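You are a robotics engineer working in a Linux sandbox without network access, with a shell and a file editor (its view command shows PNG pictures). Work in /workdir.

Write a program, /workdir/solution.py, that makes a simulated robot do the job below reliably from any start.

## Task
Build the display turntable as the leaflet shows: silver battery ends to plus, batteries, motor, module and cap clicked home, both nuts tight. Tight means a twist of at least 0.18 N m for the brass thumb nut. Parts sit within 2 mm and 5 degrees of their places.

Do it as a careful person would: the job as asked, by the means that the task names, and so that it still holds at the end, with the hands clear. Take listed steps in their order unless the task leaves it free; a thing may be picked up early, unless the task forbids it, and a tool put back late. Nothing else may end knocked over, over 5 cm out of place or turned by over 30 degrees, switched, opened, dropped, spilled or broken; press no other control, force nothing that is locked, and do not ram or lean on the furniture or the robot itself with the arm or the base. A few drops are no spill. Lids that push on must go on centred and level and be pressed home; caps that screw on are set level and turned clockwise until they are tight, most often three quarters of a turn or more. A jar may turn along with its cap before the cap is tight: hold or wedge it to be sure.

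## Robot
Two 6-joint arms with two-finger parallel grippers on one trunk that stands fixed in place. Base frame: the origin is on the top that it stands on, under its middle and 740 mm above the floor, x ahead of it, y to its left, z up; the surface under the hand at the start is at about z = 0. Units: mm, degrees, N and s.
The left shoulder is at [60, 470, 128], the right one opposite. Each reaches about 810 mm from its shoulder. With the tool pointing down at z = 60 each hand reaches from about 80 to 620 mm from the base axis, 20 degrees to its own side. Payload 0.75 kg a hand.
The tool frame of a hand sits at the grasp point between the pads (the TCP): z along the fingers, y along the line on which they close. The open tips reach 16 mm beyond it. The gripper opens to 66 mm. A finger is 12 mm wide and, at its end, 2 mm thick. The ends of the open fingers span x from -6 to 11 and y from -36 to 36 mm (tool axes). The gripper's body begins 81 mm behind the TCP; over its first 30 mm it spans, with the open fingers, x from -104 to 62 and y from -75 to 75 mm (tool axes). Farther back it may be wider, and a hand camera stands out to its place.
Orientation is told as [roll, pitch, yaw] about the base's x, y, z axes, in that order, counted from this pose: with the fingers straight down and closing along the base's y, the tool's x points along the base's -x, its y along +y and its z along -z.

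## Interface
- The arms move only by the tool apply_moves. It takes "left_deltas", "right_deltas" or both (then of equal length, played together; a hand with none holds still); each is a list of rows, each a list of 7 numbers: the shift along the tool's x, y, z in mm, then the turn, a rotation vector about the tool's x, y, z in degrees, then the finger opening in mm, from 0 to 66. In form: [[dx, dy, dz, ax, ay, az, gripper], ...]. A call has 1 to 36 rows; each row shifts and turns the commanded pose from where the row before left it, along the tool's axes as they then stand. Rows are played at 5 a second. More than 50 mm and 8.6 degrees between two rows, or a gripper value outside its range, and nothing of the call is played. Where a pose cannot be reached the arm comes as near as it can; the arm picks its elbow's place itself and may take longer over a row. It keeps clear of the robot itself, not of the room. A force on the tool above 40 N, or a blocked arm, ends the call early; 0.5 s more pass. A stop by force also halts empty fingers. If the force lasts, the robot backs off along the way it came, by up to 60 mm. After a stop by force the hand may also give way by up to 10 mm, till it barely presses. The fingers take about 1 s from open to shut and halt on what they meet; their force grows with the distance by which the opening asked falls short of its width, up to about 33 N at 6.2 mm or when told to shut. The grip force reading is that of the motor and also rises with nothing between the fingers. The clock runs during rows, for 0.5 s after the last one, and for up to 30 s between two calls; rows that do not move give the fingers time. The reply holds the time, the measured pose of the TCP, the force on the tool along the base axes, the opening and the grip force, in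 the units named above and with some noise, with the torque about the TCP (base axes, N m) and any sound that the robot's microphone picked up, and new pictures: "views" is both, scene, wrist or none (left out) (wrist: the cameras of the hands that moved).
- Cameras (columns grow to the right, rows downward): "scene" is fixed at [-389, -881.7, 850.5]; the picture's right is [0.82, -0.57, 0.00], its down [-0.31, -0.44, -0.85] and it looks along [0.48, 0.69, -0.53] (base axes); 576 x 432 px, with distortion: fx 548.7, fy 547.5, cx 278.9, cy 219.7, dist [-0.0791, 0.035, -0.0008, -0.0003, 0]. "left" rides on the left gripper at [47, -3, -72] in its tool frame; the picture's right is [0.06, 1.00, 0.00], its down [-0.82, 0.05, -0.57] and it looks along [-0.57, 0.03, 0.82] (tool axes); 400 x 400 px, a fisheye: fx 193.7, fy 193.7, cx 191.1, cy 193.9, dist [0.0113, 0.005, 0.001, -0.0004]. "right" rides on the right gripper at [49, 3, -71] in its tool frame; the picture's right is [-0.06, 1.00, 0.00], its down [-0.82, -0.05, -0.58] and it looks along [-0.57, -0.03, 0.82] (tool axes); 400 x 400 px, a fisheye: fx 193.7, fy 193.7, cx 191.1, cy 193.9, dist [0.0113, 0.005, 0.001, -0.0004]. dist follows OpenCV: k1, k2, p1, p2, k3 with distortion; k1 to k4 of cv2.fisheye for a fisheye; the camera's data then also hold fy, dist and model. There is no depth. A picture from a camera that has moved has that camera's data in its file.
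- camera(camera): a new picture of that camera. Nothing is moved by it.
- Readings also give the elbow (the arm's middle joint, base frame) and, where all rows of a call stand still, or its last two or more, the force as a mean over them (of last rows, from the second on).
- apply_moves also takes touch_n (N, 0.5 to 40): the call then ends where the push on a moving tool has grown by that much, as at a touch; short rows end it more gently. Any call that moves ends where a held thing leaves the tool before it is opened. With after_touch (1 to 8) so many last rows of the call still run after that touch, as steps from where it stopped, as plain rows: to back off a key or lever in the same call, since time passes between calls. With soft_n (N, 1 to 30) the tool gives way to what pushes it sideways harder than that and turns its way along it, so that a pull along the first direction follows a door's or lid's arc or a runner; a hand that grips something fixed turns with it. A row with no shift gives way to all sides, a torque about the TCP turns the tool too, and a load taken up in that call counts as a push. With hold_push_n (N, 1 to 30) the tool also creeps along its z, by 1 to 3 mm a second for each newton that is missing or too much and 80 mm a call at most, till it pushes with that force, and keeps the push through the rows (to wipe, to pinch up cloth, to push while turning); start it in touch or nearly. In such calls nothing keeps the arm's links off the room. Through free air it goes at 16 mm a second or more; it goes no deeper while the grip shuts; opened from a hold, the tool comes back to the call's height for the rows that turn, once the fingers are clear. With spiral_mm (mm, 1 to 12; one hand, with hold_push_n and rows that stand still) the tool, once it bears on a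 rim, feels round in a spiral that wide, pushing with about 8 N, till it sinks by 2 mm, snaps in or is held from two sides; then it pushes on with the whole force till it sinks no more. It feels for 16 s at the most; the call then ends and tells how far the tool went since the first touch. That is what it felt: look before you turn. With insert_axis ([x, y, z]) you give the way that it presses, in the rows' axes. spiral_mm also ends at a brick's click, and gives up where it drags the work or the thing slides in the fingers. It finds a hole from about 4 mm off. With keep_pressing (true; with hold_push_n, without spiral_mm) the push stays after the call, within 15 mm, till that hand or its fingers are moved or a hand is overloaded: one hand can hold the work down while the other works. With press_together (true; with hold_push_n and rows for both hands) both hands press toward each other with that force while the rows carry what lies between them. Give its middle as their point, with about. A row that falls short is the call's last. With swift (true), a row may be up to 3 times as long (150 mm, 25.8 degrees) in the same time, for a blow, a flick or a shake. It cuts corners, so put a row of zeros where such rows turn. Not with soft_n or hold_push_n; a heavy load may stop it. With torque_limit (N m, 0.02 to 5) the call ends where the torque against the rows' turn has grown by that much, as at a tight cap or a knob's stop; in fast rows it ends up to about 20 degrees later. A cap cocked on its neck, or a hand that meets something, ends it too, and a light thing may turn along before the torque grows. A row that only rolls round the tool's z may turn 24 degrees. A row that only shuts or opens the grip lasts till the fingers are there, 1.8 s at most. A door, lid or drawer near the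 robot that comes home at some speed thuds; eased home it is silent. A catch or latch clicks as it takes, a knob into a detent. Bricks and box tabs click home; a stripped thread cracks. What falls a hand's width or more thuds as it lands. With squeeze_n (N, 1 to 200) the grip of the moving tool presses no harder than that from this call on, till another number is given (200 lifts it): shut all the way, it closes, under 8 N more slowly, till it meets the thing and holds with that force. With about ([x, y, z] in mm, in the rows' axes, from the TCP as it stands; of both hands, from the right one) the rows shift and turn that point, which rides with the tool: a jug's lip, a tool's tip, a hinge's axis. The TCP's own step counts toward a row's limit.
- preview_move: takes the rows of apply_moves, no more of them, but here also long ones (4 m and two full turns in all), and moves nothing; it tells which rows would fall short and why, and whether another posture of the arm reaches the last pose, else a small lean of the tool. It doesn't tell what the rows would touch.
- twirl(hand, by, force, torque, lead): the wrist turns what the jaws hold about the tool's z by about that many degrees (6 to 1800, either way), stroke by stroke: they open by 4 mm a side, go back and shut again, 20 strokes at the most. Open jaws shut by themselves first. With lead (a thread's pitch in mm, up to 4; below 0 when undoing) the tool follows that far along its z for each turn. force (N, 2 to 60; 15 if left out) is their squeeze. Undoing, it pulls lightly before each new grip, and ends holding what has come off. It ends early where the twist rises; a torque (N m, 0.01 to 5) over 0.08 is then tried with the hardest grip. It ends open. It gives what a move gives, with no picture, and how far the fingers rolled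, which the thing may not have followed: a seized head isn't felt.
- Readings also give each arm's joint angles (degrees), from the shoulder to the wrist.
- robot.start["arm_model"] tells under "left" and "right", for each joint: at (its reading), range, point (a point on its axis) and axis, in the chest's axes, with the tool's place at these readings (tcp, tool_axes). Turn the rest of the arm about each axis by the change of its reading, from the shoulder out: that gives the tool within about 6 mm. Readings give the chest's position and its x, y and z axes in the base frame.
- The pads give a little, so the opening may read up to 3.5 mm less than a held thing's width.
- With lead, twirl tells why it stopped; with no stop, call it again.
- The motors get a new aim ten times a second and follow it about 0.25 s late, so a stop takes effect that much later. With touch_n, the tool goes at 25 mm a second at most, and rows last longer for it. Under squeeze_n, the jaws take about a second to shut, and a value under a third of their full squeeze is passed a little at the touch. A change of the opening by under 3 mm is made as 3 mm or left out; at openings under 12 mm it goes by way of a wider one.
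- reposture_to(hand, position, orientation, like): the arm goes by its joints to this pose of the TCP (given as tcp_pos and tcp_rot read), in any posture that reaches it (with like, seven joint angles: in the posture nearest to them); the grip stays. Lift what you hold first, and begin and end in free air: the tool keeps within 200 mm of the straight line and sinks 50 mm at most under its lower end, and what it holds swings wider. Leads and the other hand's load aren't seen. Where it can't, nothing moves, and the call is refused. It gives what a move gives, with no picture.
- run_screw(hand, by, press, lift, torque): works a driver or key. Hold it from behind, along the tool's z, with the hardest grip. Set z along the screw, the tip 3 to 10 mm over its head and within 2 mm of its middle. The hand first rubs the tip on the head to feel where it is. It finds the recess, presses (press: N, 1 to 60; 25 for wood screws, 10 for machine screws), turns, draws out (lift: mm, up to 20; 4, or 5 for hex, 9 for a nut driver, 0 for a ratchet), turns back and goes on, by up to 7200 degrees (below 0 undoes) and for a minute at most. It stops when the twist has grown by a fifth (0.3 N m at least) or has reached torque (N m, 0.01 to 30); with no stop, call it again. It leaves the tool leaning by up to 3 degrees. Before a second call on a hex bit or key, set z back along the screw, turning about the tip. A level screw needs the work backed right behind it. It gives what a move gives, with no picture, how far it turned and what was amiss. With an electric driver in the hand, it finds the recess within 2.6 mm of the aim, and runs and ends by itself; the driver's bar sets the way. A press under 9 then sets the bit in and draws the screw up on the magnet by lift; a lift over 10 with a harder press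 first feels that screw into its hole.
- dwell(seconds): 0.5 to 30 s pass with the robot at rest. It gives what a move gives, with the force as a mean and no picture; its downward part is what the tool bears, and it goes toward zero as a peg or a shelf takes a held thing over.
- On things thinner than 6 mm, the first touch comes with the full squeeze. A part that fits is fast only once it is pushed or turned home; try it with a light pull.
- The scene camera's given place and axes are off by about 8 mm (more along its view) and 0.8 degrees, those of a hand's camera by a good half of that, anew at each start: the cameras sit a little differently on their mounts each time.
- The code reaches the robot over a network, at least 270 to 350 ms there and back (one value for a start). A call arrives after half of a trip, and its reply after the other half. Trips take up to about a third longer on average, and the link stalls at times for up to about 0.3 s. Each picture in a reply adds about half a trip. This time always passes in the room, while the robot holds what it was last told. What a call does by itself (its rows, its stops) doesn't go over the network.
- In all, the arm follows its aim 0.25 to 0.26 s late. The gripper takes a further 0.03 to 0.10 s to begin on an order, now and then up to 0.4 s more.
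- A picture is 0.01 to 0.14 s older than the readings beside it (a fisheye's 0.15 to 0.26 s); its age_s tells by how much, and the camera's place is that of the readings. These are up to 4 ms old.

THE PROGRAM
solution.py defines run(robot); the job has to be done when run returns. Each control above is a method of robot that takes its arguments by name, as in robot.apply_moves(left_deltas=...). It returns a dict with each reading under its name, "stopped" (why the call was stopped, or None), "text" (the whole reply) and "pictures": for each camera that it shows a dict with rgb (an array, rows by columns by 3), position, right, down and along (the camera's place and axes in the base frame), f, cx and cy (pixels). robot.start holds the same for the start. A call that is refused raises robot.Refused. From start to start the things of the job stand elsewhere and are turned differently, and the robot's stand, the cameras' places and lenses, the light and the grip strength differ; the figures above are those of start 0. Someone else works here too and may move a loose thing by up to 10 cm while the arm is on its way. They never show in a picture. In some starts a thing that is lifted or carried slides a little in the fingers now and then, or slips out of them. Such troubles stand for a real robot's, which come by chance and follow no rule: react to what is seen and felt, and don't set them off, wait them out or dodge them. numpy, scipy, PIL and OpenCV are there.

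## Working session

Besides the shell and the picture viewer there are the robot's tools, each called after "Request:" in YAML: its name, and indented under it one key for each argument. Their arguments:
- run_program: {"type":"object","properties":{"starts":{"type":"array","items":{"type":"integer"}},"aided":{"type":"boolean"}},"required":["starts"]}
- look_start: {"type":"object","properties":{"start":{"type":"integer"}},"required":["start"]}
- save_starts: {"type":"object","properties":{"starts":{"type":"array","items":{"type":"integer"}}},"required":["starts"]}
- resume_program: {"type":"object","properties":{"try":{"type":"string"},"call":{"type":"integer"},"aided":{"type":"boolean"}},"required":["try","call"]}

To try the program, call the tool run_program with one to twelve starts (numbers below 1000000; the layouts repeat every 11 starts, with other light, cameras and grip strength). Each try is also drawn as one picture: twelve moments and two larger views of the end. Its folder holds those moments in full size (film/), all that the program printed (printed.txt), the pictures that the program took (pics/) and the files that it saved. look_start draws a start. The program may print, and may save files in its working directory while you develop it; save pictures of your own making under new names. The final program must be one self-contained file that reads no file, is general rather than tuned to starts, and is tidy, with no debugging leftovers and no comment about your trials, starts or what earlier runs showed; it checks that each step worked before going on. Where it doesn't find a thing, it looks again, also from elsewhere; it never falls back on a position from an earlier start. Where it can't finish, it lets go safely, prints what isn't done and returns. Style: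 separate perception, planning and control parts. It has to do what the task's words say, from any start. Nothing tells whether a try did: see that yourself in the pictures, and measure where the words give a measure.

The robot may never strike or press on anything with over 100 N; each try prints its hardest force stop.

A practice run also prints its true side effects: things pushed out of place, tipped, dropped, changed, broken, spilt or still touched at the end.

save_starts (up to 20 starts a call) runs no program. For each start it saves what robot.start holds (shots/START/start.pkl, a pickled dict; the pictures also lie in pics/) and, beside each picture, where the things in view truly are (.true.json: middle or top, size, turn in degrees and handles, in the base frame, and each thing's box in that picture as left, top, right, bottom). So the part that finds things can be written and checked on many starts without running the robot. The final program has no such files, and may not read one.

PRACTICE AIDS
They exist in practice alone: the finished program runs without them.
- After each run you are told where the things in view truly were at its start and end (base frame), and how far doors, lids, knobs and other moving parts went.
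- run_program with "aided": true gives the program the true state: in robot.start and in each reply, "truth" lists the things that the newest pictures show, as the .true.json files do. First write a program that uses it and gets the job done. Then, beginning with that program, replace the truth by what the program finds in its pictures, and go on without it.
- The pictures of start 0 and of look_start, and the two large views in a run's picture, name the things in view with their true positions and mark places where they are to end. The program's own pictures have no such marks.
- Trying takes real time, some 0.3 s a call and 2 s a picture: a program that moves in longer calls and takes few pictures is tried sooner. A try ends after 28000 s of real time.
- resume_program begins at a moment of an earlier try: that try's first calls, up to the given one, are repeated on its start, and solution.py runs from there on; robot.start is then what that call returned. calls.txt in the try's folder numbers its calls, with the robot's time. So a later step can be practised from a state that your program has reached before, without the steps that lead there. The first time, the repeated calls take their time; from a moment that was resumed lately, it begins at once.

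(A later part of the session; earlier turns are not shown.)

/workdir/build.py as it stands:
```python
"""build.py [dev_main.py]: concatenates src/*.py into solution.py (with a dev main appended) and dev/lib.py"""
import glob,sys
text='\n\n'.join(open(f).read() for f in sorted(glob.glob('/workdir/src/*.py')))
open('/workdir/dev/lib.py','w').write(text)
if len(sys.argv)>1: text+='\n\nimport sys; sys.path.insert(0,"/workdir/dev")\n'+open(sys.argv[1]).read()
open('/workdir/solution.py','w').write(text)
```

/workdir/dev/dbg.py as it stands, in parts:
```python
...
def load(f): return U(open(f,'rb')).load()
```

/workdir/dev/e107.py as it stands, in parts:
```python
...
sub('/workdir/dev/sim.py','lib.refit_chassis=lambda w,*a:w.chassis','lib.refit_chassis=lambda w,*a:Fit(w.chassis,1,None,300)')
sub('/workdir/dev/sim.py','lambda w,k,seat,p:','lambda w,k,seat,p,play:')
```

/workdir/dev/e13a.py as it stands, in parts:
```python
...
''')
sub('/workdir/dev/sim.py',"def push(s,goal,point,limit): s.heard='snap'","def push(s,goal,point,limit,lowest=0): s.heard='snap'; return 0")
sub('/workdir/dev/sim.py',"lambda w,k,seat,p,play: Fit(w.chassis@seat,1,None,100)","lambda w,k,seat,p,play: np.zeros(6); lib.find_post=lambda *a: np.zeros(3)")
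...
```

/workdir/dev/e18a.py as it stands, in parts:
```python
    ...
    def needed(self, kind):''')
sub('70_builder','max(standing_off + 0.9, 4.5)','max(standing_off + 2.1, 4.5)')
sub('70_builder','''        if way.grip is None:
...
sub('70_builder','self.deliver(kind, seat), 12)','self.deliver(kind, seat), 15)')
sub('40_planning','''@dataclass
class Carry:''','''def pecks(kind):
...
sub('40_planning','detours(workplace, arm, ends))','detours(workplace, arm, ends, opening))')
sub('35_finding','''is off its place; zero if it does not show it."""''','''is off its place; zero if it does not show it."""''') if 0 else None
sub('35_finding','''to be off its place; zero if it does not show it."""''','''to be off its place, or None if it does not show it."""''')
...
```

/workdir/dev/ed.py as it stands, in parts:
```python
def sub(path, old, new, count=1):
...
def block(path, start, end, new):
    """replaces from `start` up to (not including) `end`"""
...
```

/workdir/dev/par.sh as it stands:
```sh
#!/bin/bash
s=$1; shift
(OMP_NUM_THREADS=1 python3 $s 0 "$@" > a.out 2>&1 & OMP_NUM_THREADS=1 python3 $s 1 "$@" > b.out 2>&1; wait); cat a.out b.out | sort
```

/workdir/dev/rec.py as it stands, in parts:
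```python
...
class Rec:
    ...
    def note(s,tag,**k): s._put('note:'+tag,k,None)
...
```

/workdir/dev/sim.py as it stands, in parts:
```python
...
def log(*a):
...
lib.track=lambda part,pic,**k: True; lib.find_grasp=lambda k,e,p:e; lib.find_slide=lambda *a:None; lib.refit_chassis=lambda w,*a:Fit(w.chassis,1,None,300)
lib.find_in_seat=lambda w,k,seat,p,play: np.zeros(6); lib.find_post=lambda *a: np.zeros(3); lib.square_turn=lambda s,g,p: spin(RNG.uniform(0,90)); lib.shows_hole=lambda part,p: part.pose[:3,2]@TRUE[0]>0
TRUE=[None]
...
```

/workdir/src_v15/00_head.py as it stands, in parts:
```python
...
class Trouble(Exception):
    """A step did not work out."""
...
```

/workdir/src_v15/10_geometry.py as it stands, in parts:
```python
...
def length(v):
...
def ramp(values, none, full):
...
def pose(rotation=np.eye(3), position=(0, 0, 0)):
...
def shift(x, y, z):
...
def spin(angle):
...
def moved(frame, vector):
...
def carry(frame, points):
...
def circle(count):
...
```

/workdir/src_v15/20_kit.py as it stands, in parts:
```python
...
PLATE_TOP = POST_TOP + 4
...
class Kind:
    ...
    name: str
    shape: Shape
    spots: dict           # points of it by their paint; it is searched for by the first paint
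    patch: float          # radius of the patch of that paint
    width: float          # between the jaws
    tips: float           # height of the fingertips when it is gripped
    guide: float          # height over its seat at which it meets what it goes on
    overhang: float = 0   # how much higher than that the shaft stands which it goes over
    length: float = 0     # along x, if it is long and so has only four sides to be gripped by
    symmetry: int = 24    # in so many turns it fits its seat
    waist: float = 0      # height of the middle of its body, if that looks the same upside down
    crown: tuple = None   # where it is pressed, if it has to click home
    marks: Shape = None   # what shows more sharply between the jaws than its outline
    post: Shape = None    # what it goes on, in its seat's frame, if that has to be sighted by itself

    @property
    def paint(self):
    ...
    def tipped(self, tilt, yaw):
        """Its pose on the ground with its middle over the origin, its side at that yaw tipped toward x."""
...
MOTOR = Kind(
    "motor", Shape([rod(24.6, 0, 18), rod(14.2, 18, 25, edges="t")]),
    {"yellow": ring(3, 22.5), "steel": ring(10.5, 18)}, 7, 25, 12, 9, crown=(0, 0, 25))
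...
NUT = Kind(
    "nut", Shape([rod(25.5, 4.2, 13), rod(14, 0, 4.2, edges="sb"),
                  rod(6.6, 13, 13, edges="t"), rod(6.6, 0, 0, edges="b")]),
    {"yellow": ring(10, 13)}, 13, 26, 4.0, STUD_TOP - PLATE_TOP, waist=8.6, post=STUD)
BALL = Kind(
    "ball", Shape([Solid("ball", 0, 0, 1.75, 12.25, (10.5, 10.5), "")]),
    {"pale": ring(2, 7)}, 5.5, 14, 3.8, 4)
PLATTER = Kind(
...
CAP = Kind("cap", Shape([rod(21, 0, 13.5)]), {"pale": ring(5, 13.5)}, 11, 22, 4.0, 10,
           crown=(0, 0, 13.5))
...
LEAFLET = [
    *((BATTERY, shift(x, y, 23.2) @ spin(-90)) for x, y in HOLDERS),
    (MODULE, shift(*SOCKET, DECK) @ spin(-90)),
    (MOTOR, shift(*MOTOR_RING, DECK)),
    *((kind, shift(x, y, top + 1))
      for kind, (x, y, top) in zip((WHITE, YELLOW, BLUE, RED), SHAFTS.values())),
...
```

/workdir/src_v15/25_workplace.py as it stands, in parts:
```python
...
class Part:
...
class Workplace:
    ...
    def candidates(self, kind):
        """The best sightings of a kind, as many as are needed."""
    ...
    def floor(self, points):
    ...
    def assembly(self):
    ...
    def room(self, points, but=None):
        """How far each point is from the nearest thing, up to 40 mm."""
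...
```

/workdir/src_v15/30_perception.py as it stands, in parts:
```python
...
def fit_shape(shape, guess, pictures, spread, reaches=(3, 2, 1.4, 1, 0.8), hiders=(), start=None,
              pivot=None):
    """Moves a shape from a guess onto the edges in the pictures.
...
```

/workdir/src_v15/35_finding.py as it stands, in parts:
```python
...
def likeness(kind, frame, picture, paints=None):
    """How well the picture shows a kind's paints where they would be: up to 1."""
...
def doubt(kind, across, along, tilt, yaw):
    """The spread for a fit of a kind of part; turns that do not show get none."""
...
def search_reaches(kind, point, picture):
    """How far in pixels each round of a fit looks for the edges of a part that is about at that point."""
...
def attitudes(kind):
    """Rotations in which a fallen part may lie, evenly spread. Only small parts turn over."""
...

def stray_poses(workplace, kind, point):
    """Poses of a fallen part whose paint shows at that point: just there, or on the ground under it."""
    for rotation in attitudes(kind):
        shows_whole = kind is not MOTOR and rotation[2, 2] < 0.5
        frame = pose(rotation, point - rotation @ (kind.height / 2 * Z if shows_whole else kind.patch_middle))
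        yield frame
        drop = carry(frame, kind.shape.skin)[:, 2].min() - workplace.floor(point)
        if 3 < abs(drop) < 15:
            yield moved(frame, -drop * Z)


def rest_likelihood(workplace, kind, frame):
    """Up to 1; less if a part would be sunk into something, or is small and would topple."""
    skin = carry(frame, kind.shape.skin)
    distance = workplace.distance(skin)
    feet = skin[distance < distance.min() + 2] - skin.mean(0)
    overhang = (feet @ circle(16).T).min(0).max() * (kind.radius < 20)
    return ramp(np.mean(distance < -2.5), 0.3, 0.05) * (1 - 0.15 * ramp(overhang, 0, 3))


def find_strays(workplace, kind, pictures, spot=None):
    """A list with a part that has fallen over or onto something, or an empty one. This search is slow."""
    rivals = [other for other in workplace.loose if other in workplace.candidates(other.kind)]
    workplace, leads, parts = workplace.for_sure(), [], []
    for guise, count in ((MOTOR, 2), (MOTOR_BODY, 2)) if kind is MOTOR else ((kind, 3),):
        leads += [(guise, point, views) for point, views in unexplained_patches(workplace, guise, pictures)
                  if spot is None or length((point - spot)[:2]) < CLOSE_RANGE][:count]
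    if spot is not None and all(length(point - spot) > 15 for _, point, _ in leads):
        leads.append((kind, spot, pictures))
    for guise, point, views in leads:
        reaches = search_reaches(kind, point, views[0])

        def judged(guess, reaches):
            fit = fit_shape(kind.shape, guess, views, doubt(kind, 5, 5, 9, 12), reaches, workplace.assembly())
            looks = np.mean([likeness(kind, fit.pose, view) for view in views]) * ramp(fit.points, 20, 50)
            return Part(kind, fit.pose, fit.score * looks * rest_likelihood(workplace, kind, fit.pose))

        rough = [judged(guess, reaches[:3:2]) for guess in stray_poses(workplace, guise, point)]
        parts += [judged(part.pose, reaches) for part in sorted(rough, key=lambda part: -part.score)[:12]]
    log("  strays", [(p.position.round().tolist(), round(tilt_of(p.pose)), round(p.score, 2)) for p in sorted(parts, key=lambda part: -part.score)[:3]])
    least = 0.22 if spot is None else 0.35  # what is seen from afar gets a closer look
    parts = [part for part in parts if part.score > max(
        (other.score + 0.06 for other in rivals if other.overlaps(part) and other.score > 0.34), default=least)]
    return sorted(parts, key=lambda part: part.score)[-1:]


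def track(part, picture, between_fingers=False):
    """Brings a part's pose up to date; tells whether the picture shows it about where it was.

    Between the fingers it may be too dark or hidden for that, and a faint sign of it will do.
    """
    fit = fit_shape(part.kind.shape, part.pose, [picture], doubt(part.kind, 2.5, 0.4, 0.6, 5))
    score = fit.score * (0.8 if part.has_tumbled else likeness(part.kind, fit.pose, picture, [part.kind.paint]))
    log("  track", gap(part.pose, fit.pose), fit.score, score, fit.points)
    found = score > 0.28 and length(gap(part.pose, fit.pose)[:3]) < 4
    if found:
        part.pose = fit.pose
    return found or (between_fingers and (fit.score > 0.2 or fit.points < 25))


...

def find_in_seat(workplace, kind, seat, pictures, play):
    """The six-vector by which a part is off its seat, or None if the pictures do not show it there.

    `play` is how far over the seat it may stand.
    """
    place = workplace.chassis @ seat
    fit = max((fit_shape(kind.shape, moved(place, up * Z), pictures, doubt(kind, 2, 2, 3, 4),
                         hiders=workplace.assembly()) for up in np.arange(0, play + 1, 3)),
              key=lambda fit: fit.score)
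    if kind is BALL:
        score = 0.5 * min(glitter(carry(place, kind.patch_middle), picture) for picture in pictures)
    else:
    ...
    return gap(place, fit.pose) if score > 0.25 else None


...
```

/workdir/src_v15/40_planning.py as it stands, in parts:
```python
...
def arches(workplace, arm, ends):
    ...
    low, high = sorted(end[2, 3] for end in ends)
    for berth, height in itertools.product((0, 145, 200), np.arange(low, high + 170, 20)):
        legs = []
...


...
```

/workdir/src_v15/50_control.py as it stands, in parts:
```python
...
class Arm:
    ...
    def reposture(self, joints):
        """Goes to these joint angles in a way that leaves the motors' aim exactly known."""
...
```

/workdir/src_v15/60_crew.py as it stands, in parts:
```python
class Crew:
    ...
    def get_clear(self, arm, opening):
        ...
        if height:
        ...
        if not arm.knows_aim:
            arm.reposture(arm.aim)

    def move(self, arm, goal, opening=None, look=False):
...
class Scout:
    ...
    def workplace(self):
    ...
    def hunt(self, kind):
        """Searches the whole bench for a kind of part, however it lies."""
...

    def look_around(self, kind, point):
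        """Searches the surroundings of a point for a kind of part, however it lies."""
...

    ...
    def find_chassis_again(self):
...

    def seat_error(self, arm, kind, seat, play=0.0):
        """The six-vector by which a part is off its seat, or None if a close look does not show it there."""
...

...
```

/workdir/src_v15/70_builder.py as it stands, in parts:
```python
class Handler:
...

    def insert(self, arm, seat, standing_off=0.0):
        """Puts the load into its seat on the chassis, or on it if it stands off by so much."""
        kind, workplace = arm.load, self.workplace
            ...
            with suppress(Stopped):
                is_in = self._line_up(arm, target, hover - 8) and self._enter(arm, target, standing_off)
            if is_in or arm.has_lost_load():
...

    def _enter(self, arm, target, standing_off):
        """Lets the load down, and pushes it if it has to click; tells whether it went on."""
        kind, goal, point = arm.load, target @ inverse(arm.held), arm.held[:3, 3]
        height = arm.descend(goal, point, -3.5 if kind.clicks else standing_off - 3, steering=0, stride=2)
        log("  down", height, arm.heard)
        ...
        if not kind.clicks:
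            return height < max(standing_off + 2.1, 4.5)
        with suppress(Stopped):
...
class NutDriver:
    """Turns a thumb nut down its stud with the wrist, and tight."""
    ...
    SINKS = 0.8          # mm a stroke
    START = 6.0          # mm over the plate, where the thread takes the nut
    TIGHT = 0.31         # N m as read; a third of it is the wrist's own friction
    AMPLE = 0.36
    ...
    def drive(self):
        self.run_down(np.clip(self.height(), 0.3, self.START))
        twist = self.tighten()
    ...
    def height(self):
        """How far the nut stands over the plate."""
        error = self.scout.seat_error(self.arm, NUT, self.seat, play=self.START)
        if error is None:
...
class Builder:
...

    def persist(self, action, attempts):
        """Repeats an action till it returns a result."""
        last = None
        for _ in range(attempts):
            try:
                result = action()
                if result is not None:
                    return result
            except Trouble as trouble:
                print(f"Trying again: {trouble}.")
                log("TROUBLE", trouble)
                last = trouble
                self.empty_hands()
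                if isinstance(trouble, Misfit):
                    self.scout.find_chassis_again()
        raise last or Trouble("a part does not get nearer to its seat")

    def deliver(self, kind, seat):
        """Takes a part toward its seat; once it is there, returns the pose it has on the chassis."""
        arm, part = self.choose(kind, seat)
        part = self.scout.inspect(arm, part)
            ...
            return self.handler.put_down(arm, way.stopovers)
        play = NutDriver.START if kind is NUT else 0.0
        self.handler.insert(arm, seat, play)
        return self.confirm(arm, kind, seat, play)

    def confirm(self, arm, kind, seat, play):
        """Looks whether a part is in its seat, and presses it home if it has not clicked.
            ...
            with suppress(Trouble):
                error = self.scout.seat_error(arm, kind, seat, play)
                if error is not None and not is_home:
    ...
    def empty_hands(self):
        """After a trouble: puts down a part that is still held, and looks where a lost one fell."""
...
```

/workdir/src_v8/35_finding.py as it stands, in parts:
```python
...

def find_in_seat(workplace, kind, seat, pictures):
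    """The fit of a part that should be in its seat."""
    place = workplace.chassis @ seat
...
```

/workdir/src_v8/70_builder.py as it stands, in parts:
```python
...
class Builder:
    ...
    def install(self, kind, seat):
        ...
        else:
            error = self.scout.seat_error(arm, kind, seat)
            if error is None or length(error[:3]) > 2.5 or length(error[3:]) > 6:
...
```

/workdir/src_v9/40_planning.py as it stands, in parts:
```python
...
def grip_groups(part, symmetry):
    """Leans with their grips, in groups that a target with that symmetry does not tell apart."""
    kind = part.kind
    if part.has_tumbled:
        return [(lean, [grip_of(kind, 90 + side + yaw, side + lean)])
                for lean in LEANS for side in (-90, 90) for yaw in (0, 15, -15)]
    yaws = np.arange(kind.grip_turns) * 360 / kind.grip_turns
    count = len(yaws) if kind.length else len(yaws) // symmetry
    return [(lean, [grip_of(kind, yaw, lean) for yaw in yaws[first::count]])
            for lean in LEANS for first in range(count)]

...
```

```bash
cd /workdir/dev; cat > e18b.py <<'E'
from ed import *
block('35_finding','def stray_poses(','def rest_likelihood(','''def stray_poses(workplace, kind, point):
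    """Poses of a fallen part whose paint shows at that point: just there, on the ground under it, or seated."""
    for rotation in attitudes(kind):
        shows_whole = kind is not MOTOR and rotation[2, 2] < 0.5
        frame = pose(rotation, point - rotation @ (kind.height / 2 * Z if shows_whole else kind.patch_middle))
        yield frame
        drop = carry(frame, kind.shape.skin)[:, 2].min() - workplace.floor(point)
        if 3 < abs(drop) < 15:
            yield moved(frame, -drop * Z)
    for seat in (workplace.chassis @ seat for other, seat in LEAFLET if other is kind):
        if length((seat[:3, 3] - point)[:2]) < 25:
            yield seat


def lying_poses(workplace, kind, point):
    """Poses of a round part on its side on level ground, about at that point."""
    ground = shift(*point[:2], workplace.floor(point))
    for step, way in itertools.product((0 * X, *4 * circle(4)), range(0, 180, 20)):
        yield moved(ground, step) @ spin(way) @ kind.tipped(90, 0)


''')
block('35_finding','''    for guise, point, views in leads:
        reaches''','''    log("  strays"''','''    for guise, point, views in leads:
        parts += best_explanations(workplace, kind, views, stray_poses(workplace, guise, point), doubt(kind, 5, 5, 9, 12))
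        if kind is CAP:  # its ends mirror the ground, so a fit that is not tied to the ground goes astray
            lying = best_explanations(workplace, kind, views, lying_poses(workplace, kind, point), (1, 4, 4, 12, 1, 0.01))
            parts += [replace(part, score=1.2 * part.score) for part in lying]
''')
sub('35_finding','def find_strays(','''def best_explanations(workplace, kind, pictures, guesses, spread):
    """The dozen parts that fit the pictures best, from these guesses of their pose."""
    def judged(guess, rounds):
        reaches = search_reaches(kind, guess[:3, 3], pictures[0])[rounds]
        fit = fit_shape(kind.shape, guess, pictures, spread, reaches, workplace.assembly())
        looks = np.mean([likeness(kind, fit.pose, picture) for picture in pictures]) * ramp(fit.points, 20, 50)
        return Part(kind, fit.pose, fit.score * looks * rest_likelihood(workplace, kind, fit.pose))

    rough = sorted((judged(guess, [0, 2]) for guess in guesses), key=lambda part: -part.score)
    return [judged(part.pose, slice(None)) for part in rough[:12]]


def find_strays(''')
sub('35_finding','''    fit = fit_shape(part.kind.shape, part.pose, [picture], doubt(part.kind, 2.5, 0.4, 0.6, 5))
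    score = fit.score * (0.8 if part.has_tumbled else likeness(part.kind, fit.pose, picture, [part.kind.paint]))
''','''    kind = part.kind
    if part.has_tumbled:
        fit = fit_shape(kind.shape, part.pose, [picture], (2.5, 2.5, 1, 0.6, 0.6, 3), pivot=shift(*part.middle))
        score = fit.score
    else:
        fit = fit_shape(kind.shape, part.pose, [picture], doubt(kind, 2.5, 0.4, 0.6, 5))
        score = fit.score * likeness(kind, fit.pose, picture, [kind.paint])
''')
sub('40_planning','(0, 145, 200)','(0, 145, 200, 245)')
# standoff
sub('20_kit','''    length: float = 0 ''','''    standoff: float = 0   # height over its seat at which it is let go, since the thread or the fingers bear
    length: float = 0 ''')
sub('20_kit','STUD_TOP - PLATE_TOP, waist=8.6','STUD_TOP - PLATE_TOP, standoff=6.0, waist=8.6')
sub('20_kit','5.5, 14, 3.8, 4)','5.5, 14, 3.8, 4, standoff=4.2)')
sub('70_builder','''def insert(self, arm, seat, standing_off=0.0):
        """Puts the load into its seat on the chassis, or on it if it stands off by so much."""''','''def insert(self, arm, seat):
        """Puts the load into its seat on the chassis."""''')
sub('70_builder','self._enter(arm, target, standing_off)','self._enter(arm, target)')
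sub('70_builder','def _enter(self, arm, target, standing_off)','def _enter(self, arm, target)')
sub('70_builder','else standing_off - 3','else kind.standoff - 3')
sub('70_builder','max(standing_off + 2.1','max(kind.standoff + 2.1')
sub('70_builder','''    START = 6.0          # mm over the plate, where the thread takes the nut
''','')
sub('70_builder','0.3, self.START)','0.3, NUT.standoff)')
sub('70_builder',', self.seat, play=self.START)',', self.seat)')
sub('70_builder','''        play = NutDriver.START if kind is NUT else 0.0
        self.handler.insert(arm, seat, play)
        return self.confirm(arm, kind, seat, play)''','''        self.handler.insert(arm, seat)
        return self.confirm(arm, kind, seat)''')
sub('70_builder','def confirm(self, arm, kind, seat, play)','def confirm(self, arm, kind, seat)')
sub('70_builder','seat_error(arm, kind, seat, play)','seat_error(arm, kind, seat)')
sub('60_crew','def seat_error(self, arm, kind, seat, play=0.0)','def seat_error(self, arm, kind, seat)')
sub('60_crew','seat, pictures, play)','seat, pictures)')
sub('35_finding','''seat, pictures, play):
    """The six-vector by which a part is off its seat, or None if the pictures do not show it there.

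    `play` is how far over the seat it may stand.
    """''','''seat, pictures):
    """The six-vector by which a part is off its seat, or None if the pictures do not show it there."""''')
sub('35_finding','np.arange(0, play + 1, 3)','np.arange(0, kind.standoff + 1, 3)')
sub('/workdir/dev/sim.py','lambda w,k,seat,p,play:','lambda w,k,seat,p:')
E
python3 e18b.py; cd ..; python3 build.py dev/m_full.py; cd dev; time ./par.sh t247.py > cap_new.txt; cut -c1-8 cap_new.txt | sort | uniq -c; grep -v "^ok\|^.... 000\|^.... 03" cap_new.txt; grep "^ok   0[89]" cap_new.txt | awk '{print $9}' | sort | tr '\n' ' '
```

```text
      5 BAD  000
      4 BAD  035
      1 BAD  036
      1 BAD  037
      2 BAD  085
      4 meh  000
      1 meh  034
      1 meh  047
      4 meh  085
      1 meh  090
     15 ok   000
      3 ok   035
      2 ok   037
      1 ok   038
     12 ok   085
     20 ok   090
      2 ok   180
BAD  085 041 73 1154 tilt 92 score 0.60 (0.38) [-6. -3. -2.]
BAD  085 041 74 1666 tilt 84 score 0.52 (0.35) [6. 1. 3.]
meh  047 041 72 1583 tilt 134 score 0.43 (0.40) [ 5.  1. -2.]
meh  085 041 74 1672 tilt 92 score 0.58 (0.43) [ 5. -3. -0.]
meh  085 041 78 1286 tilt 87 score 0.63 (0.36) [ 2. -1. -3.]
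meh  085 041 78 1430 tilt 88 score 0.58 (0.38) [ 2. -2. -4.]
meh  085 041 78 1632 tilt 87 score 0.72 (0.39) [ 1. -1. -3.]
meh  090 041 77 1118 tilt 88 score 0.53 (0.00) [5. 3. 2.]
0.43 0.43 0.44 0.47 0.49 0.49 0.51 0.51 0.52 0.52 0.52 0.54 0.55 0.57 0.58 0.60 0.60 0.61 0.62 0.63 0.63 0.63 0.63 0.64 0.64 0.64 0.68 0.71 0.71 0.72 0.73 0.75 
real	2m46.053s
user	4m48.046s
sys	0m1.485s
```

```bash
cd /workdir/dev; cat > t248.py <<'E'
from dbg import *
import sys,lib; lib.log=lambda *a:None
S=[];rng=np.random.default_rng(int(sys.argv[1]))
for run,n,w,ps,t,more in load('capcases%s.pkl'%sys.argv[1])[::2]:
    for k in range(2):
        c=np.array(t['centre'],float)+32*circle(36)[rng.integers(36)]
        if w.room(c[None])[0]<12: continue
        p=max(best_explanations(w,CAP,ps,lying_poses(w,CAP,c),(1,4,4,12,1,.01)),key=lambda p:p.score); S.append(round(1.2*p.score,2))
print(np.sort(S))
E
./par.sh t248.py
```

```text
 0.21 0.22 0.22 0.22 0.22 0.23 0.23 0.23 0.25 0.25 0.25 0.25 0.26 0.27 0.27 0.27 0.28 0.29 0.29 0.29 0.3  0.3  0.31 0.31 0.32 0.34 0.34 0.35 0.36 0.38 0.4 ]
 0.21 0.22 0.22 0.22 0.22 0.23 0.24 0.24 0.25 0.25 0.26 0.26 0.27 0.27 0.28 0.29 0.3  0.31 0.33 0.33 0.34 0.34 0.34 0.34 0.36 0.36 0.37 0.38 0.43 0.44 0.48 0.48 0.48]
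[0.03 0.06 0.07 0.08 0.09 0.09 0.1  0.11 0.11 0.11 0.12 0.12 0.12 0.12 0.12 0.13 0.14 0.14 0.14 0.14 0.15 0.15 0.15 0.15 0.17 0.17 0.17 0.18 0.18 0.18 0.19 0.19 0.2  0.2  0.2  0.2  0.2  0.21 0.21
[0.06 0.06 0.06 0.07 0.08 0.09 0.09 0.09 0.1  0.1  0.11 0.12 0.12 0.12 0.13 0.13 0.13 0.14 0.14 0.14 0.16 0.16 0.17 0.17 0.17 0.17 0.17 0.18 0.18 0.18 0.2  0.2  0.2  0.2  0.2  0.2  0.2  0.21 0.21
```

```bash
cd /workdir/dev; cat > e18c.py <<'E'
from ed import *
block('70_builder','    def persist(','    def deliver(','''    def persist(self, action, attempts):
        """Repeats an action till it returns a result."""
        troubles = []
        for _ in range(attempts):
            try:
                result = action()
                if result is not None:
                    return result
            except Trouble as trouble:
                print(f"Trying again: {trouble}.")
                log("TROUBLE", trouble)
                troubles.append(trouble)
                self.empty_hands()
                if isinstance(trouble, Misfit):
                    self.scout.find_chassis_again()
                if len(troubles) % 4 == 0:
                    self.scout.look_afresh(self.steps[0][0])
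        raise troubles[-1] if troubles else Trouble("a part does not get nearer to its seat")

''')
sub('60_crew','''    def look_around(''','''    def look_afresh(self, kind):
        """Searches the whole bench in case what was taken for a kind of part is something else."""
        former = self.workplace.candidates(kind)
        self.hunt(kind)
        if not self.workplace.candidates(kind):
            self.workplace.note(former)

    def look_around(''')
sub('60_crew','''            arm.reposture(arm.aim)
''','''            with suppress(arm.robot.Refused):
                arm.reposture(arm.aim)
''')
E
python3 e18c.py; cat rec.py | head -40; cat > t249.py <<'E'
import glob,re,numpy as np,sys
rows=[]
for f in sorted(sum((glob.glob(f'/workdir/runs/{r}*/out.txt') for r in sys.argv[1:]),[])):
    T=[];pre=[]
    for l in list(open(f))+['STEP']:
        if l.startswith('  twist'): T.append(float(l.split()[1]))
        if l.startswith('  stroke'): pre.append(float(l.split()[-2]))
        if l.startswith('STEP'):
            if T: rows.append((max(T),np.median(pre) if pre else np.nan,len(T),f[-21:-8],T))
            T=[];pre=[]
print(len(rows),'hardest',np.percentile([r[0] for r in rows],[0,5,25,50,100]),'free',np.nanpercentile([r[1] for r in rows],[0,5,50,95,100]),'net',np.nanpercentile([r[0]-r[1] for r in rows],[0,5,25,50,100]))
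for r in sorted(rows,key=lambda r:r[0]-r[1])[:8]: print(r)
E
python3 t249.py 039 04; grep -l "Refused\|Stopped:" ../runs/0[34]*/printed.txt | head -20
```

```text
import pickle, time
class Rec:
    """Logs every call and reply of a try."""
    def __init__(s, robot):
        s._r=robot; s.start=robot.start; s.Refused=robot.Refused
        s._f=open('log.pkl','wb'); s.n=0; s.t0=time.time(); s._put('start',{},robot.start)
    def _put(s,name,k,r):
        pickle.dump(dict(name=name,args=k,reply=r,n=s.n,wall=time.time()-s.t0),s._f); s._f.flush()
    def __getattr__(s,name):
        def call(**k):
            s.n+=1
            r=getattr(s._r,name)(**k); s._put(name,k,r); return r
        return call
    def note(s,tag,**k): s._put('note:'+tag,k,None)
def read(run):
    import glob
    p=glob.glob(f'/workdir/runs/{run}*/log.pkl')[0]
    out=[]
    with open(p,'rb') as f:
        while True:
            try: out.append(pickle.load(f))
            except (EOFError,pickle.UnpicklingError): return out
120 hardest [0.35   0.37   0.3875 0.42   0.56  ] free [0.07 0.09 0.11 0.14 0.15] net [0.21 0.25 0.27 0.31 0.44]
(0.35, np.float64(0.14), 12, 's/043_start84', [0.3, 0.23, 0.19, 0.22, 0.32, 0.32, 0.35, 0.28, 0.21, 0.21, 0.2, 0.34])
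(0.37, np.float64(0.14), 3, 's/039_start47', [0.22, 0.29, 0.37])
(0.38, np.float64(0.14), 3, 's/043_start82', [0.25, 0.31, 0.38])
(0.36, np.float64(0.12), 12, 's/045_start92', [0.28, 0.25, 0.16, 0.17, 0.34, 0.31, 0.36, 0.34, 0.32, 0.26, 0.11, 0.27])
(0.38, np.float64(0.14), 3, '/046_start106', [0.38, 0.38, 0.32])
(0.35, np.float64(0.1), 24, 's/039_start55', [0.11, 0.13, 0.12, 0.11, 0.1, 0.1, 0.11, 0.1, 0.17, 0.15, 0.11, 0.07, 0.28, 0.3, 0.31, 0.33, 0.35, 0.15, 0.18, 0.1, 0.25, 0.33, 0.31, 0.11])
(0.37, np.float64(0.12), 3, 's/040_start66', [0.32, 0.37, 0.3])
(0.37, np.float64(0.12), 6, 's/041_start72', [0.28, 0.16, 0.12, 0.22, 0.31, 0.37])
../runs/030_start11/printed.txt
../runs/030_start12/printed.txt
../runs/030_start13/printed.txt
../runs/032_start11/printed.txt
../runs/032_start12/printed.txt
../runs/032_start15/printed.txt
../runs/035_start13/printed.txt
../runs/035_start16/printed.txt
../runs/035_start18/printed.txt
../runs/035_start21/printed.txt
../runs/038_start36/printed.txt
../runs/038_start43/printed.txt
../runs/040_start56/printed.txt
../runs/045_start97/printed.txt
```

```bash
cd /workdir; cat build.py; grep -n "log(" src/*.py | grep -v "np.log\|05_log" | grep -v "^[^ ]*: *log(" ; cat src/10_geometry.py src/15_chain.py
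```

```text
"""build.py [dev_main.py]: concatenates src/*.py into solution.py (with a dev main appended) and dev/lib.py"""
import glob,sys
text='\n\n'.join(open(f).read() for f in sorted(glob.glob('/workdir/src/*.py')))
open('/workdir/dev/lib.py','w').write(text)
if len(sys.argv)>1: text+='\n\nimport sys; sys.path.insert(0,"/workdir/dev")\n'+open(sys.argv[1]).read()
open('/workdir/solution.py','w').write(text)
src/30_perception.py:5:# Hues as log(red / green) + i log(blue / green), counted from the mat's; with the least
# =====================================================================================
# Geometry (mm, degrees; a pose is a 4 x 4 matrix)
# =====================================================================================

X, Y, Z = np.eye(3)
RAD = np.pi / 180
POINTING_DOWN = np.diag([-1.0, 1.0, -1.0])


def unit(v):
    v = np.asarray(v, float)
    return v / (np.linalg.norm(v, axis=-1, keepdims=True) + 1e-12)


def length(v):
    return float(np.linalg.norm(v))


def ramp(values, none, full):
    return np.clip((values - none) / (full - none), 0, 1)


def wrap(angle, period=360.0):
    return (angle + period / 2) % period - period / 2


def turn(vector):
    """Rotation matrix of a rotation vector."""
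    return cv2.Rodrigues(np.asarray(vector, float) * RAD)[0]


def turn_of(matrix):
    """Rotation vector of a rotation matrix."""
    return Rotation.from_matrix(matrix).as_rotvec(degrees=True)


def turn_between(a, b):
    """The smallest rotation that takes direction a to direction b."""
    axis = np.cross(a, b)
    if length(axis) < 1e-9:
        axis = np.cross(a, X if abs(unit(a)[0]) < 0.9 else Y)
    return turn(unit(axis) * angle_between(a, b))


def angle_between(a, b):
    return float(np.arctan2(length(np.cross(a, b)), np.dot(a, b)) / RAD)


def heading(v):
    return float(np.arctan2(v[1], v[0]) / RAD)


def pose(rotation=np.eye(3), position=(0, 0, 0)):
    matrix = np.eye(4)
    matrix[:3, :3], matrix[:3, 3] = rotation, position
    return matrix


def shift(x, y, z):
    return pose(position=(x, y, z))


def spin(angle):
    return pose(turn(Z * angle))


def pitch(angle):
    return pose(turn(Y * angle))


def moved(frame, vector):
    return pose(frame[:3, :3], frame[:3, 3] + vector)


def inverse(frame):
    return pose(frame[:3, :3].T, -frame[:3, :3].T @ frame[:3, 3])


def carry(frame, points):
    return np.asarray(points, float) @ frame[:3, :3].T + frame[:3, 3]


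def nudge(step):
    """Pose of a six-vector: a shift, then a rotation vector."""
    return pose(turn(step[3:]), step[:3])


def gap(a, b):
    """The six-vector that leads from pose a to pose b, in a's axes."""
    relative = inverse(a) @ b
    return np.r_[relative[:3, 3], turn_of(relative[:3, :3])]


def tilt_of(frame):
    return angle_between(frame[:3, 2], Z)


def levelled(frame):
    return shift(*frame[:3, 3]) @ spin(heading(frame[:3, 0]))


def circle(count):
    angles = np.arange(count) * 2 * np.pi / count
    return np.c_[np.cos(angles), np.sin(angles), np.zeros(count)]


def disc(radius):
    return np.vstack([share * radius * circle(16) for share in (0.3, 0.65, 1)])


class Solid:
    """An upright rod, a box or a ball.

    `edges` names the edges that show well in pictures: t(op), s(ide), b(ottom); with o only
    those that lie on the outline. A solid without height is a mark on a face.
    """

    def __init__(self, kind, x, y, low, high, size, edges, clear=False):
        self.kind, self.edges, self.clear = kind, edges, clear
        self.centre = np.array([x, y, (low + high) / 2], float)
        self.half = np.array([size[0] / 2, size[1] / 2, max((high - low) / 2, 0.01)])
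        self.is_mark = high == low

    def rims(self, spacing):
        """Points on the sharp edges: rows of (point, tangent, one face normal, the other)."""
        rows = []
        if self.kind == "rod":
            out = circle(int(np.clip(2 * np.pi * self.half[0] / spacing, 12, 90)))
            for letter, up in (("t", Z), ("b", -Z)):
                if letter in self.edges:
                    rows += [(self.centre + self.half * (n + up), np.cross(Z, n), up, n)
                             for n in out]
        elif self.kind == "box":
            for along, across, up in ((X, Y, Z), (Y, X, Z), (Z, X, Y)):
                reach = self.half @ along
                count = int(np.clip(2 * reach / spacing, 2, 45))
                places = np.linspace(-1, 1, count) * max(reach - 1.2, reach / 2)
                for a, b in itertools.product((1, -1), repeat=2):
                    if ("s" if along is Z else "t" if b > 0 else "b") in self.edges:
                        start = self.centre + self.half * (a * across + b * up)
                        rows += [(start + s * along, along, b * up, a * across) for s in places]
        return np.array(rows).reshape(-1, 4, 3)

    def flanks(self, eye, spacing):
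        """Points where the rounded surface turns away from the eye, in the same form."""
        to_eye, radius = eye - self.centre, self.half[0]
        if self.kind == "ball":
            sine = min(radius / length(to_eye), 0.99)
            ring = circle(32) @ turn_between(Z, to_eye).T
            out = ring * np.sqrt(1 - sine ** 2) + unit(to_eye) * sine
            return np.stack([self.centre + radius * out, np.cross(unit(to_eye), ring), out, out], 1)
        distance = length(to_eye[:2])
        if self.kind != "rod" or "s" not in self.edges or distance < 1.5 * radius:
            return np.zeros((0, 4, 3))
        count = max(2, int(2 * self.half[2] / spacing))
        heights = np.linspace(-1, 1, count)[:, None] * (self.half[2] - 0.8) * Z
        angles = heading(to_eye) * RAD + np.array([1, -1]) * np.arccos(radius / distance)
        out = np.repeat(np.c_[np.cos(angles), np.sin(angles), [0, 0]], count, axis=0)
        points = self.centre + radius * out + np.tile(heights, (2, 1))
        return np.stack([points, np.broadcast_to(Z, out.shape), out, out], 1)

    def skin(self):
        """A few points that span the solid."""
        count = int(np.clip(self.half[0] * 0.8, 8, 32))
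        if self.kind == "box":
            ring = circle(8 * (count // 8))
            ring /= abs(ring).max(1, keepdims=True)
        else:
            ring = circle(count)
        return np.vstack([self.centre + self.half * (ring + up) for up in (Z, -Z)])


def rod(diameter, low, high, at=(0, 0), edges="tsb"):
    return Solid("rod", *at, low, high, (diameter, diameter), edges)


def box(size, low, high, at=(0, 0), edges="tsb", clear=False):
    return Solid("box", *at, low, high, size, edges, clear)


class Shape:
    """A rigid set of solids.

    `grain` is the blur in mm that evens out its teeth, `swell` how much larger it may look.
    """

    def __init__(self, solids, spacing=1.5, grain=0.0, swell=0.15):
        self.solids, self.spacing, self.grain, self.swell = solids, spacing, grain, swell + 0.25 * grain
        rims = [solid.rims(spacing) for solid in solids]
        self.rims = np.concatenate(rims)
        self.rim_owner = np.repeat(np.arange(len(solids)), [len(r) for r in rims])
        self.is_mark = np.array([s.is_mark for s in solids])
        self.outline_only = np.array(["o" in s.edges for s in solids])
        self.bodies = np.flatnonzero(~self.is_mark)
        self.centres = np.array([s.centre for s in solids])[self.bodies, None]
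        self.halves = np.array([s.half for s in solids])[self.bodies, None]
        self.round_axes = np.array([[s.kind != "box", s.kind != "box", s.kind == "ball"]
                                    for s in solids])[self.bodies, None]
        self.opaque = np.array([not s.clear for s in solids])[self.bodies, None]
        self.skin = np.vstack([solids[k].skin() for k in self.bodies])

    def contour(self, eye):
        """Edge points seen from the eye: points, tangents, outward directions, solids."""
        front = np.einsum("nfk,nk->nf", self.rims[:, 2:], eye - self.rims[:, 0]) > 0
        seen = np.where(self.outline_only[self.rim_owner], front[:, 0] ^ front[:, 1],
                        front[:, 0] | (front[:, 1] & ~self.is_mark[self.rim_owner]))
        flanks = [solid.flanks(eye, self.spacing) for solid in self.solids]
        rows = np.concatenate([self.rims[seen]] + flanks)
        owner = np.r_[self.rim_owner[seen],
                      np.repeat(np.arange(len(flanks)), [len(f) for f in flanks])]
        entry = self.entries(eye, rows[:, 0], 0.3)
        entry[self.bodies[:, None] == owner] = np.inf
        free = entry.min(0) > 1 - 2.0 / np.linalg.norm(rows[:, 0] - eye, axis=1)
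        rows, owner = rows[free], owner[free]
        outward = rows[:, 3] + rows[:, 2] * ~self.is_mark[owner, None]
        return rows[:, 0], rows[:, 1], outward, owner

    def entries(self, eye, points, margin=0.0):
        """For each body, the share of the way from the eye to each point where it is met."""
        half = self.halves + margin
        start, way = (eye - self.centres) / half, (points - eye) / half
        way = np.where(abs(way) < 1e-9, 1e-9, way)
        one, other = (-1 - start) / way, (1 - start) / way
        enter, leave = np.minimum(one, other).max(-1), np.maximum(one, other).min(-1)
        start, way = start * self.round_axes, way * self.round_axes
        a, b = (way * way).sum(-1) + 1e-12, (way * start).sum(-1)
        root = np.sqrt(np.maximum(b * b - a * ((start * start).sum(-1) - 1), 0))
        enter, leave = np.maximum(enter, (-b - root) / a), np.minimum(leave, (root - b) / a)
        return np.where((leave > enter) & (leave > 0) & self.opaque, enter, np.inf)

    def hides(self, eye, points, margin):
        entry = self.entries(eye, points, margin).min(0)
        return entry < 1 - 2.0 * margin / np.linalg.norm(points - eye, axis=1)

    def distance(self, points):
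        """Signed distance of each point from the shape."""
        offset = abs(points - self.centres)
        radial = np.linalg.norm(offset * self.round_axes, axis=-1, keepdims=True)
        excess = np.where(self.round_axes, [0, -1e3, -1e3] + radial, offset) - self.halves
        outside = np.linalg.norm(np.maximum(excess, 0), axis=-1)
        return (outside + np.minimum(excess.max(-1), 0)).min(0)


class LaidShape:
    """A shape laid on its side: its z points along x, at that height over the ground."""

    def __init__(self, shape, height):
        self.shape, self.grain, self.swell = shape, shape.grain, shape.swell
        self.frame = shift(0, 0, height) @ pitch(90)
        self.back = inverse(self.frame)
        self.skin = carry(self.frame, shape.skin)

    def contour(self, eye):
        points, tangents, outward, owner = self.shape.contour(carry(self.back, eye))
        axes = self.frame[:3, :3].T
        return carry(self.frame, points), tangents @ axes, outward @ axes, owner

    def hides(self, eye, points, margin):
        return self.shape.hides(carry(self.back, eye), carry(self.back, points), margin)

    def distance(self, points):
        return self.shape.distance(carry(self.back, points))


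class Fingers:
    """The two wedge-shaped fingers, in the tool's frame."""

    # Cross-sections: z, least and greatest x, and inner and outer y beyond half the opening.
    SECTIONS = np.array([[16.0, -1.6, 8.6, -0.1, 1.5],
                         [-24.0, -16.7, 16.2, 4.2, 19.5],
                         [-48.0, -23.0, 29.0, 3.5, 27.0],
                         [-70.0, -24.0, 29.0, 3.0, 29.0]])
    TIP_Z = 16.0
    PAD = np.array([1.5, 0.0, 12.0])  # the point between them that takes a part's middle
    TIP = np.array([3.5, 0.0, TIP_Z])  # the point with which they press when shut
    grain, swell = 0.0, 0.001

    def __init__(self, opening):
        self.opening = opening

    def section(self, z):
        table = self.SECTIONS[::-1]
        low_x, high_x, inner, outer = (np.interp(z, table[:, 0], table[:, k]) for k in range(1, 5))
        return low_x, high_x, inner + self.opening / 2, outer + self.opening / 2

    def hides(self, eye, points, margin):
        z = np.r_[np.arange(16.0 + margin / 2, -24, -1.5), np.arange(-24.0, -70, -1.5)][:, None]
        low_x, high_x, inner, outer = self.section(z)
        way = points - eye
        share = (z - eye[2]) / np.where(abs(way[:, 2]) < 1e-6, 1e-6, way[:, 2])
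        x, y = eye[0] + share * way[:, 0], abs(eye[1] + share * way[:, 1])
        grow = margin * np.clip(share, 0.4, 1)
        inside = (x > low_x - grow) & (x < high_x + grow) & (y > inner - grow) & (y < outer + grow)
        return (inside & (share > 0) & (share < 1)).any(0)

    def contour(self, eye):
        """The outline of the fingers' ends, in the form that Shape.contour gives."""
        rows = []
        for side in (1, -1):
            corners = np.array([(x, side * y, z) for z in self.SECTIONS[:2, 0]
                                for x in self.section(z)[:2] for y in self.section(z)[2:]])
            seen = corners - eye
            hull = cv2.convexHull(np.float32(seen[:, :2] / seen[:, 2:]), returnPoints=False).ravel()
            for a, b in zip(hull, np.roll(hull, 1)):
                edge = corners[b] - corners[a]
                if min(a, b) < 4 and length(edge) > 5:
                    shares = np.linspace(0.1, 0.9 if length(edge) < 20 else 0.8, 14)
                    points = corners[a] + (shares if a < 4 else 1 - shares)[:, None] * edge
                    rows += [(p, unit(edge), p - corners.mean(0)) for p in points]
        rows = np.array(rows)
        return rows[:, 0], rows[:, 1], rows[:, 2], np.zeros(len(rows), int)

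    def surface(self):
        """Points on the fingers, for clearance checks."""
        points = []
        for z in np.r_[np.arange(16.0, -10, -4), np.arange(-14.0, -71, -7)]:
            low_x, high_x, inner, outer = self.section(z)
            xs, ys = (np.linspace(a, b, int((b - a) / 7) + 2)
                      for a, b in ((min(low_x, -5), high_x), (inner, outer)))
            points += [(x, side * y, z) for side in (1, -1) for x in xs for y in ys
                       if x in xs[[0, -1]] or y in ys[[0, -1]]]
        return np.array(points)
JOINTS = [0, 1, 3, 4, 5, 6]


class Chain:
    """An arm's kinematics."""

    WAIST_FRICTION = 0.23  # degrees

    def __init__(self, start, side):
        model = start["arm_model"][side]
        chest = np.array(start["chest position"], float)
        self.rest = np.array(model["at"], float)[JOINTS]
        self.limits = np.array(model["range"], float)[JOINTS]
        self.points = np.array(model["point"], float)[JOINTS] + chest
        self.axes = unit(np.array(model["axis"], float)[JOINTS])
        self.tool = pose(Rotation.from_matrix(np.array(model["tool_axes"]).T).as_matrix(),
                         np.array(model["tcp"]) + chest)
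        self.base = np.eye(4)
        self.clockwise = np.eye(6)[5] * np.sign(self.axes[5] @ self.tool[:3, 2])
        self.wrist = carry(inverse(self.tool), self.points[4])
        self.span = length(self.points[2] - self.shoulder) + length(self.points[4] - self.points[2])

    @property
    def shoulder(self):
        return self.points[1]

    def relocate(self, change):
        """Corrects where the arm stands."""
        self.base, self.tool = change @ self.base, change @ self.tool
        self.points, self.axes = carry(change, self.points), self.axes @ change[:3, :3].T

    def links(self, joints):
        """The joints' axes and points, and the tool's pose."""
        rotation, offset = np.eye(3), np.zeros(3)
        axes, points = np.empty((6, 3)), np.empty((6, 3))
        for k in range(6):
            axes[k], points[k] = rotation @ self.axes[k], rotation @ self.points[k] + offset
            rotation = rotation @ turn(self.axes[k] * (joints[k] - self.rest[k]))
            offset = points[k] - rotation @ self.points[k]
        return axes, points, pose(rotation, offset) @ self.tool

    def forward(self, joints):
        return self.links(joints)[2]

    def jacobian(self, joints, point=(0, 0, 0)):
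        """Shift of a point of the tool, and the tool's turn, per degree of each joint."""
        axes, points, tool = self.links(joints)
        return np.vstack([np.cross(axes, carry(tool, point) - points).T * RAD, axes.T]), tool

    def elbow_corners(self, joints):
        """The outer corners of the bent upper arm."""
        axes, points, _ = self.links(joints)
        upward = turn(axes[1] * -12.2) @ unit(points[2] - points[1])
        return points[1] + 317 * upward + np.outer((70, -70), axes[1])

    def stretch(self, frame):
        """The share of its full length that the arm needs for that pose."""
        return length(carry(frame, self.wrist) - self.shoulder) / self.span

    def inverse(self, frame, seed=None):
        """Joint angles for a pose, or None if it is out of reach."""
        if self.stretch(frame) > 0.998:
            return None
        joints = self._seed(frame) if seed is None else np.array(seed, float)
        for _ in range(25):
            jacobian, tool = self.jacobian(joints)
            error = np.r_[frame[:3, 3] - tool[:3, 3], turn_of(frame[:3, :3] @ tool[:3, :3].T)]
            if abs(error).max() < 2e-3:
                joints[5] = wrap(joints[5]) if seed is None else joints[5]
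                return joints
            step = np.linalg.lstsq(jacobian, error, rcond=None)[0]
            joints = joints + step * min(1.0, 25 / abs(step).max())
        return None

    def refine(self, frame, joints):
        """Joint angles for a pose that these ones nearly give."""
        exact = self.inverse(frame, joints)
        return joints if exact is None else exact

    def dead_band(self, joints):
        """How far the motors' aims lead joints that rest: the middle of that band, and half its width."""
        axes, points, _ = self.links(joints)
        elbow, wrist = np.cross(points[[2, 4]] - self.shoulder, -Z) @ axes[1]
        return (np.array([0, -wrist / 400, (elbow - wrist) / 450, 0, 0, 0]),
                np.array([self.WAIST_FRICTION, 0.11 + wrist / 830, 0.36, 0, 0, 0.18]))

    def holding(self, joints, motion=0.0):
        """The motors' aim that holds these joint angles, or brings the joints there by that motion."""
        sag, friction = self.dead_band(joints)
        return joints + sag + friction * np.clip(motion / 0.1, -1, 1)

    def _seed(self, frame):
        bearing = heading(carry(frame, self.wrist) - self.shoulder)
        joints = np.array([bearing * self.axes[0, 2], 15.0, 85.0, 0.0, 80.0, 0.0])
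        axes, _, tool = self.links(joints)
        level = turn_between(frame[:3, 2], tool[:3, 2]) @ frame[:3, 0]
        joints[5] = np.arctan2(np.cross(tool[:3, 0], level) @ axes[5], tool[:3, 0] @ level) / RAD
        return joints
```

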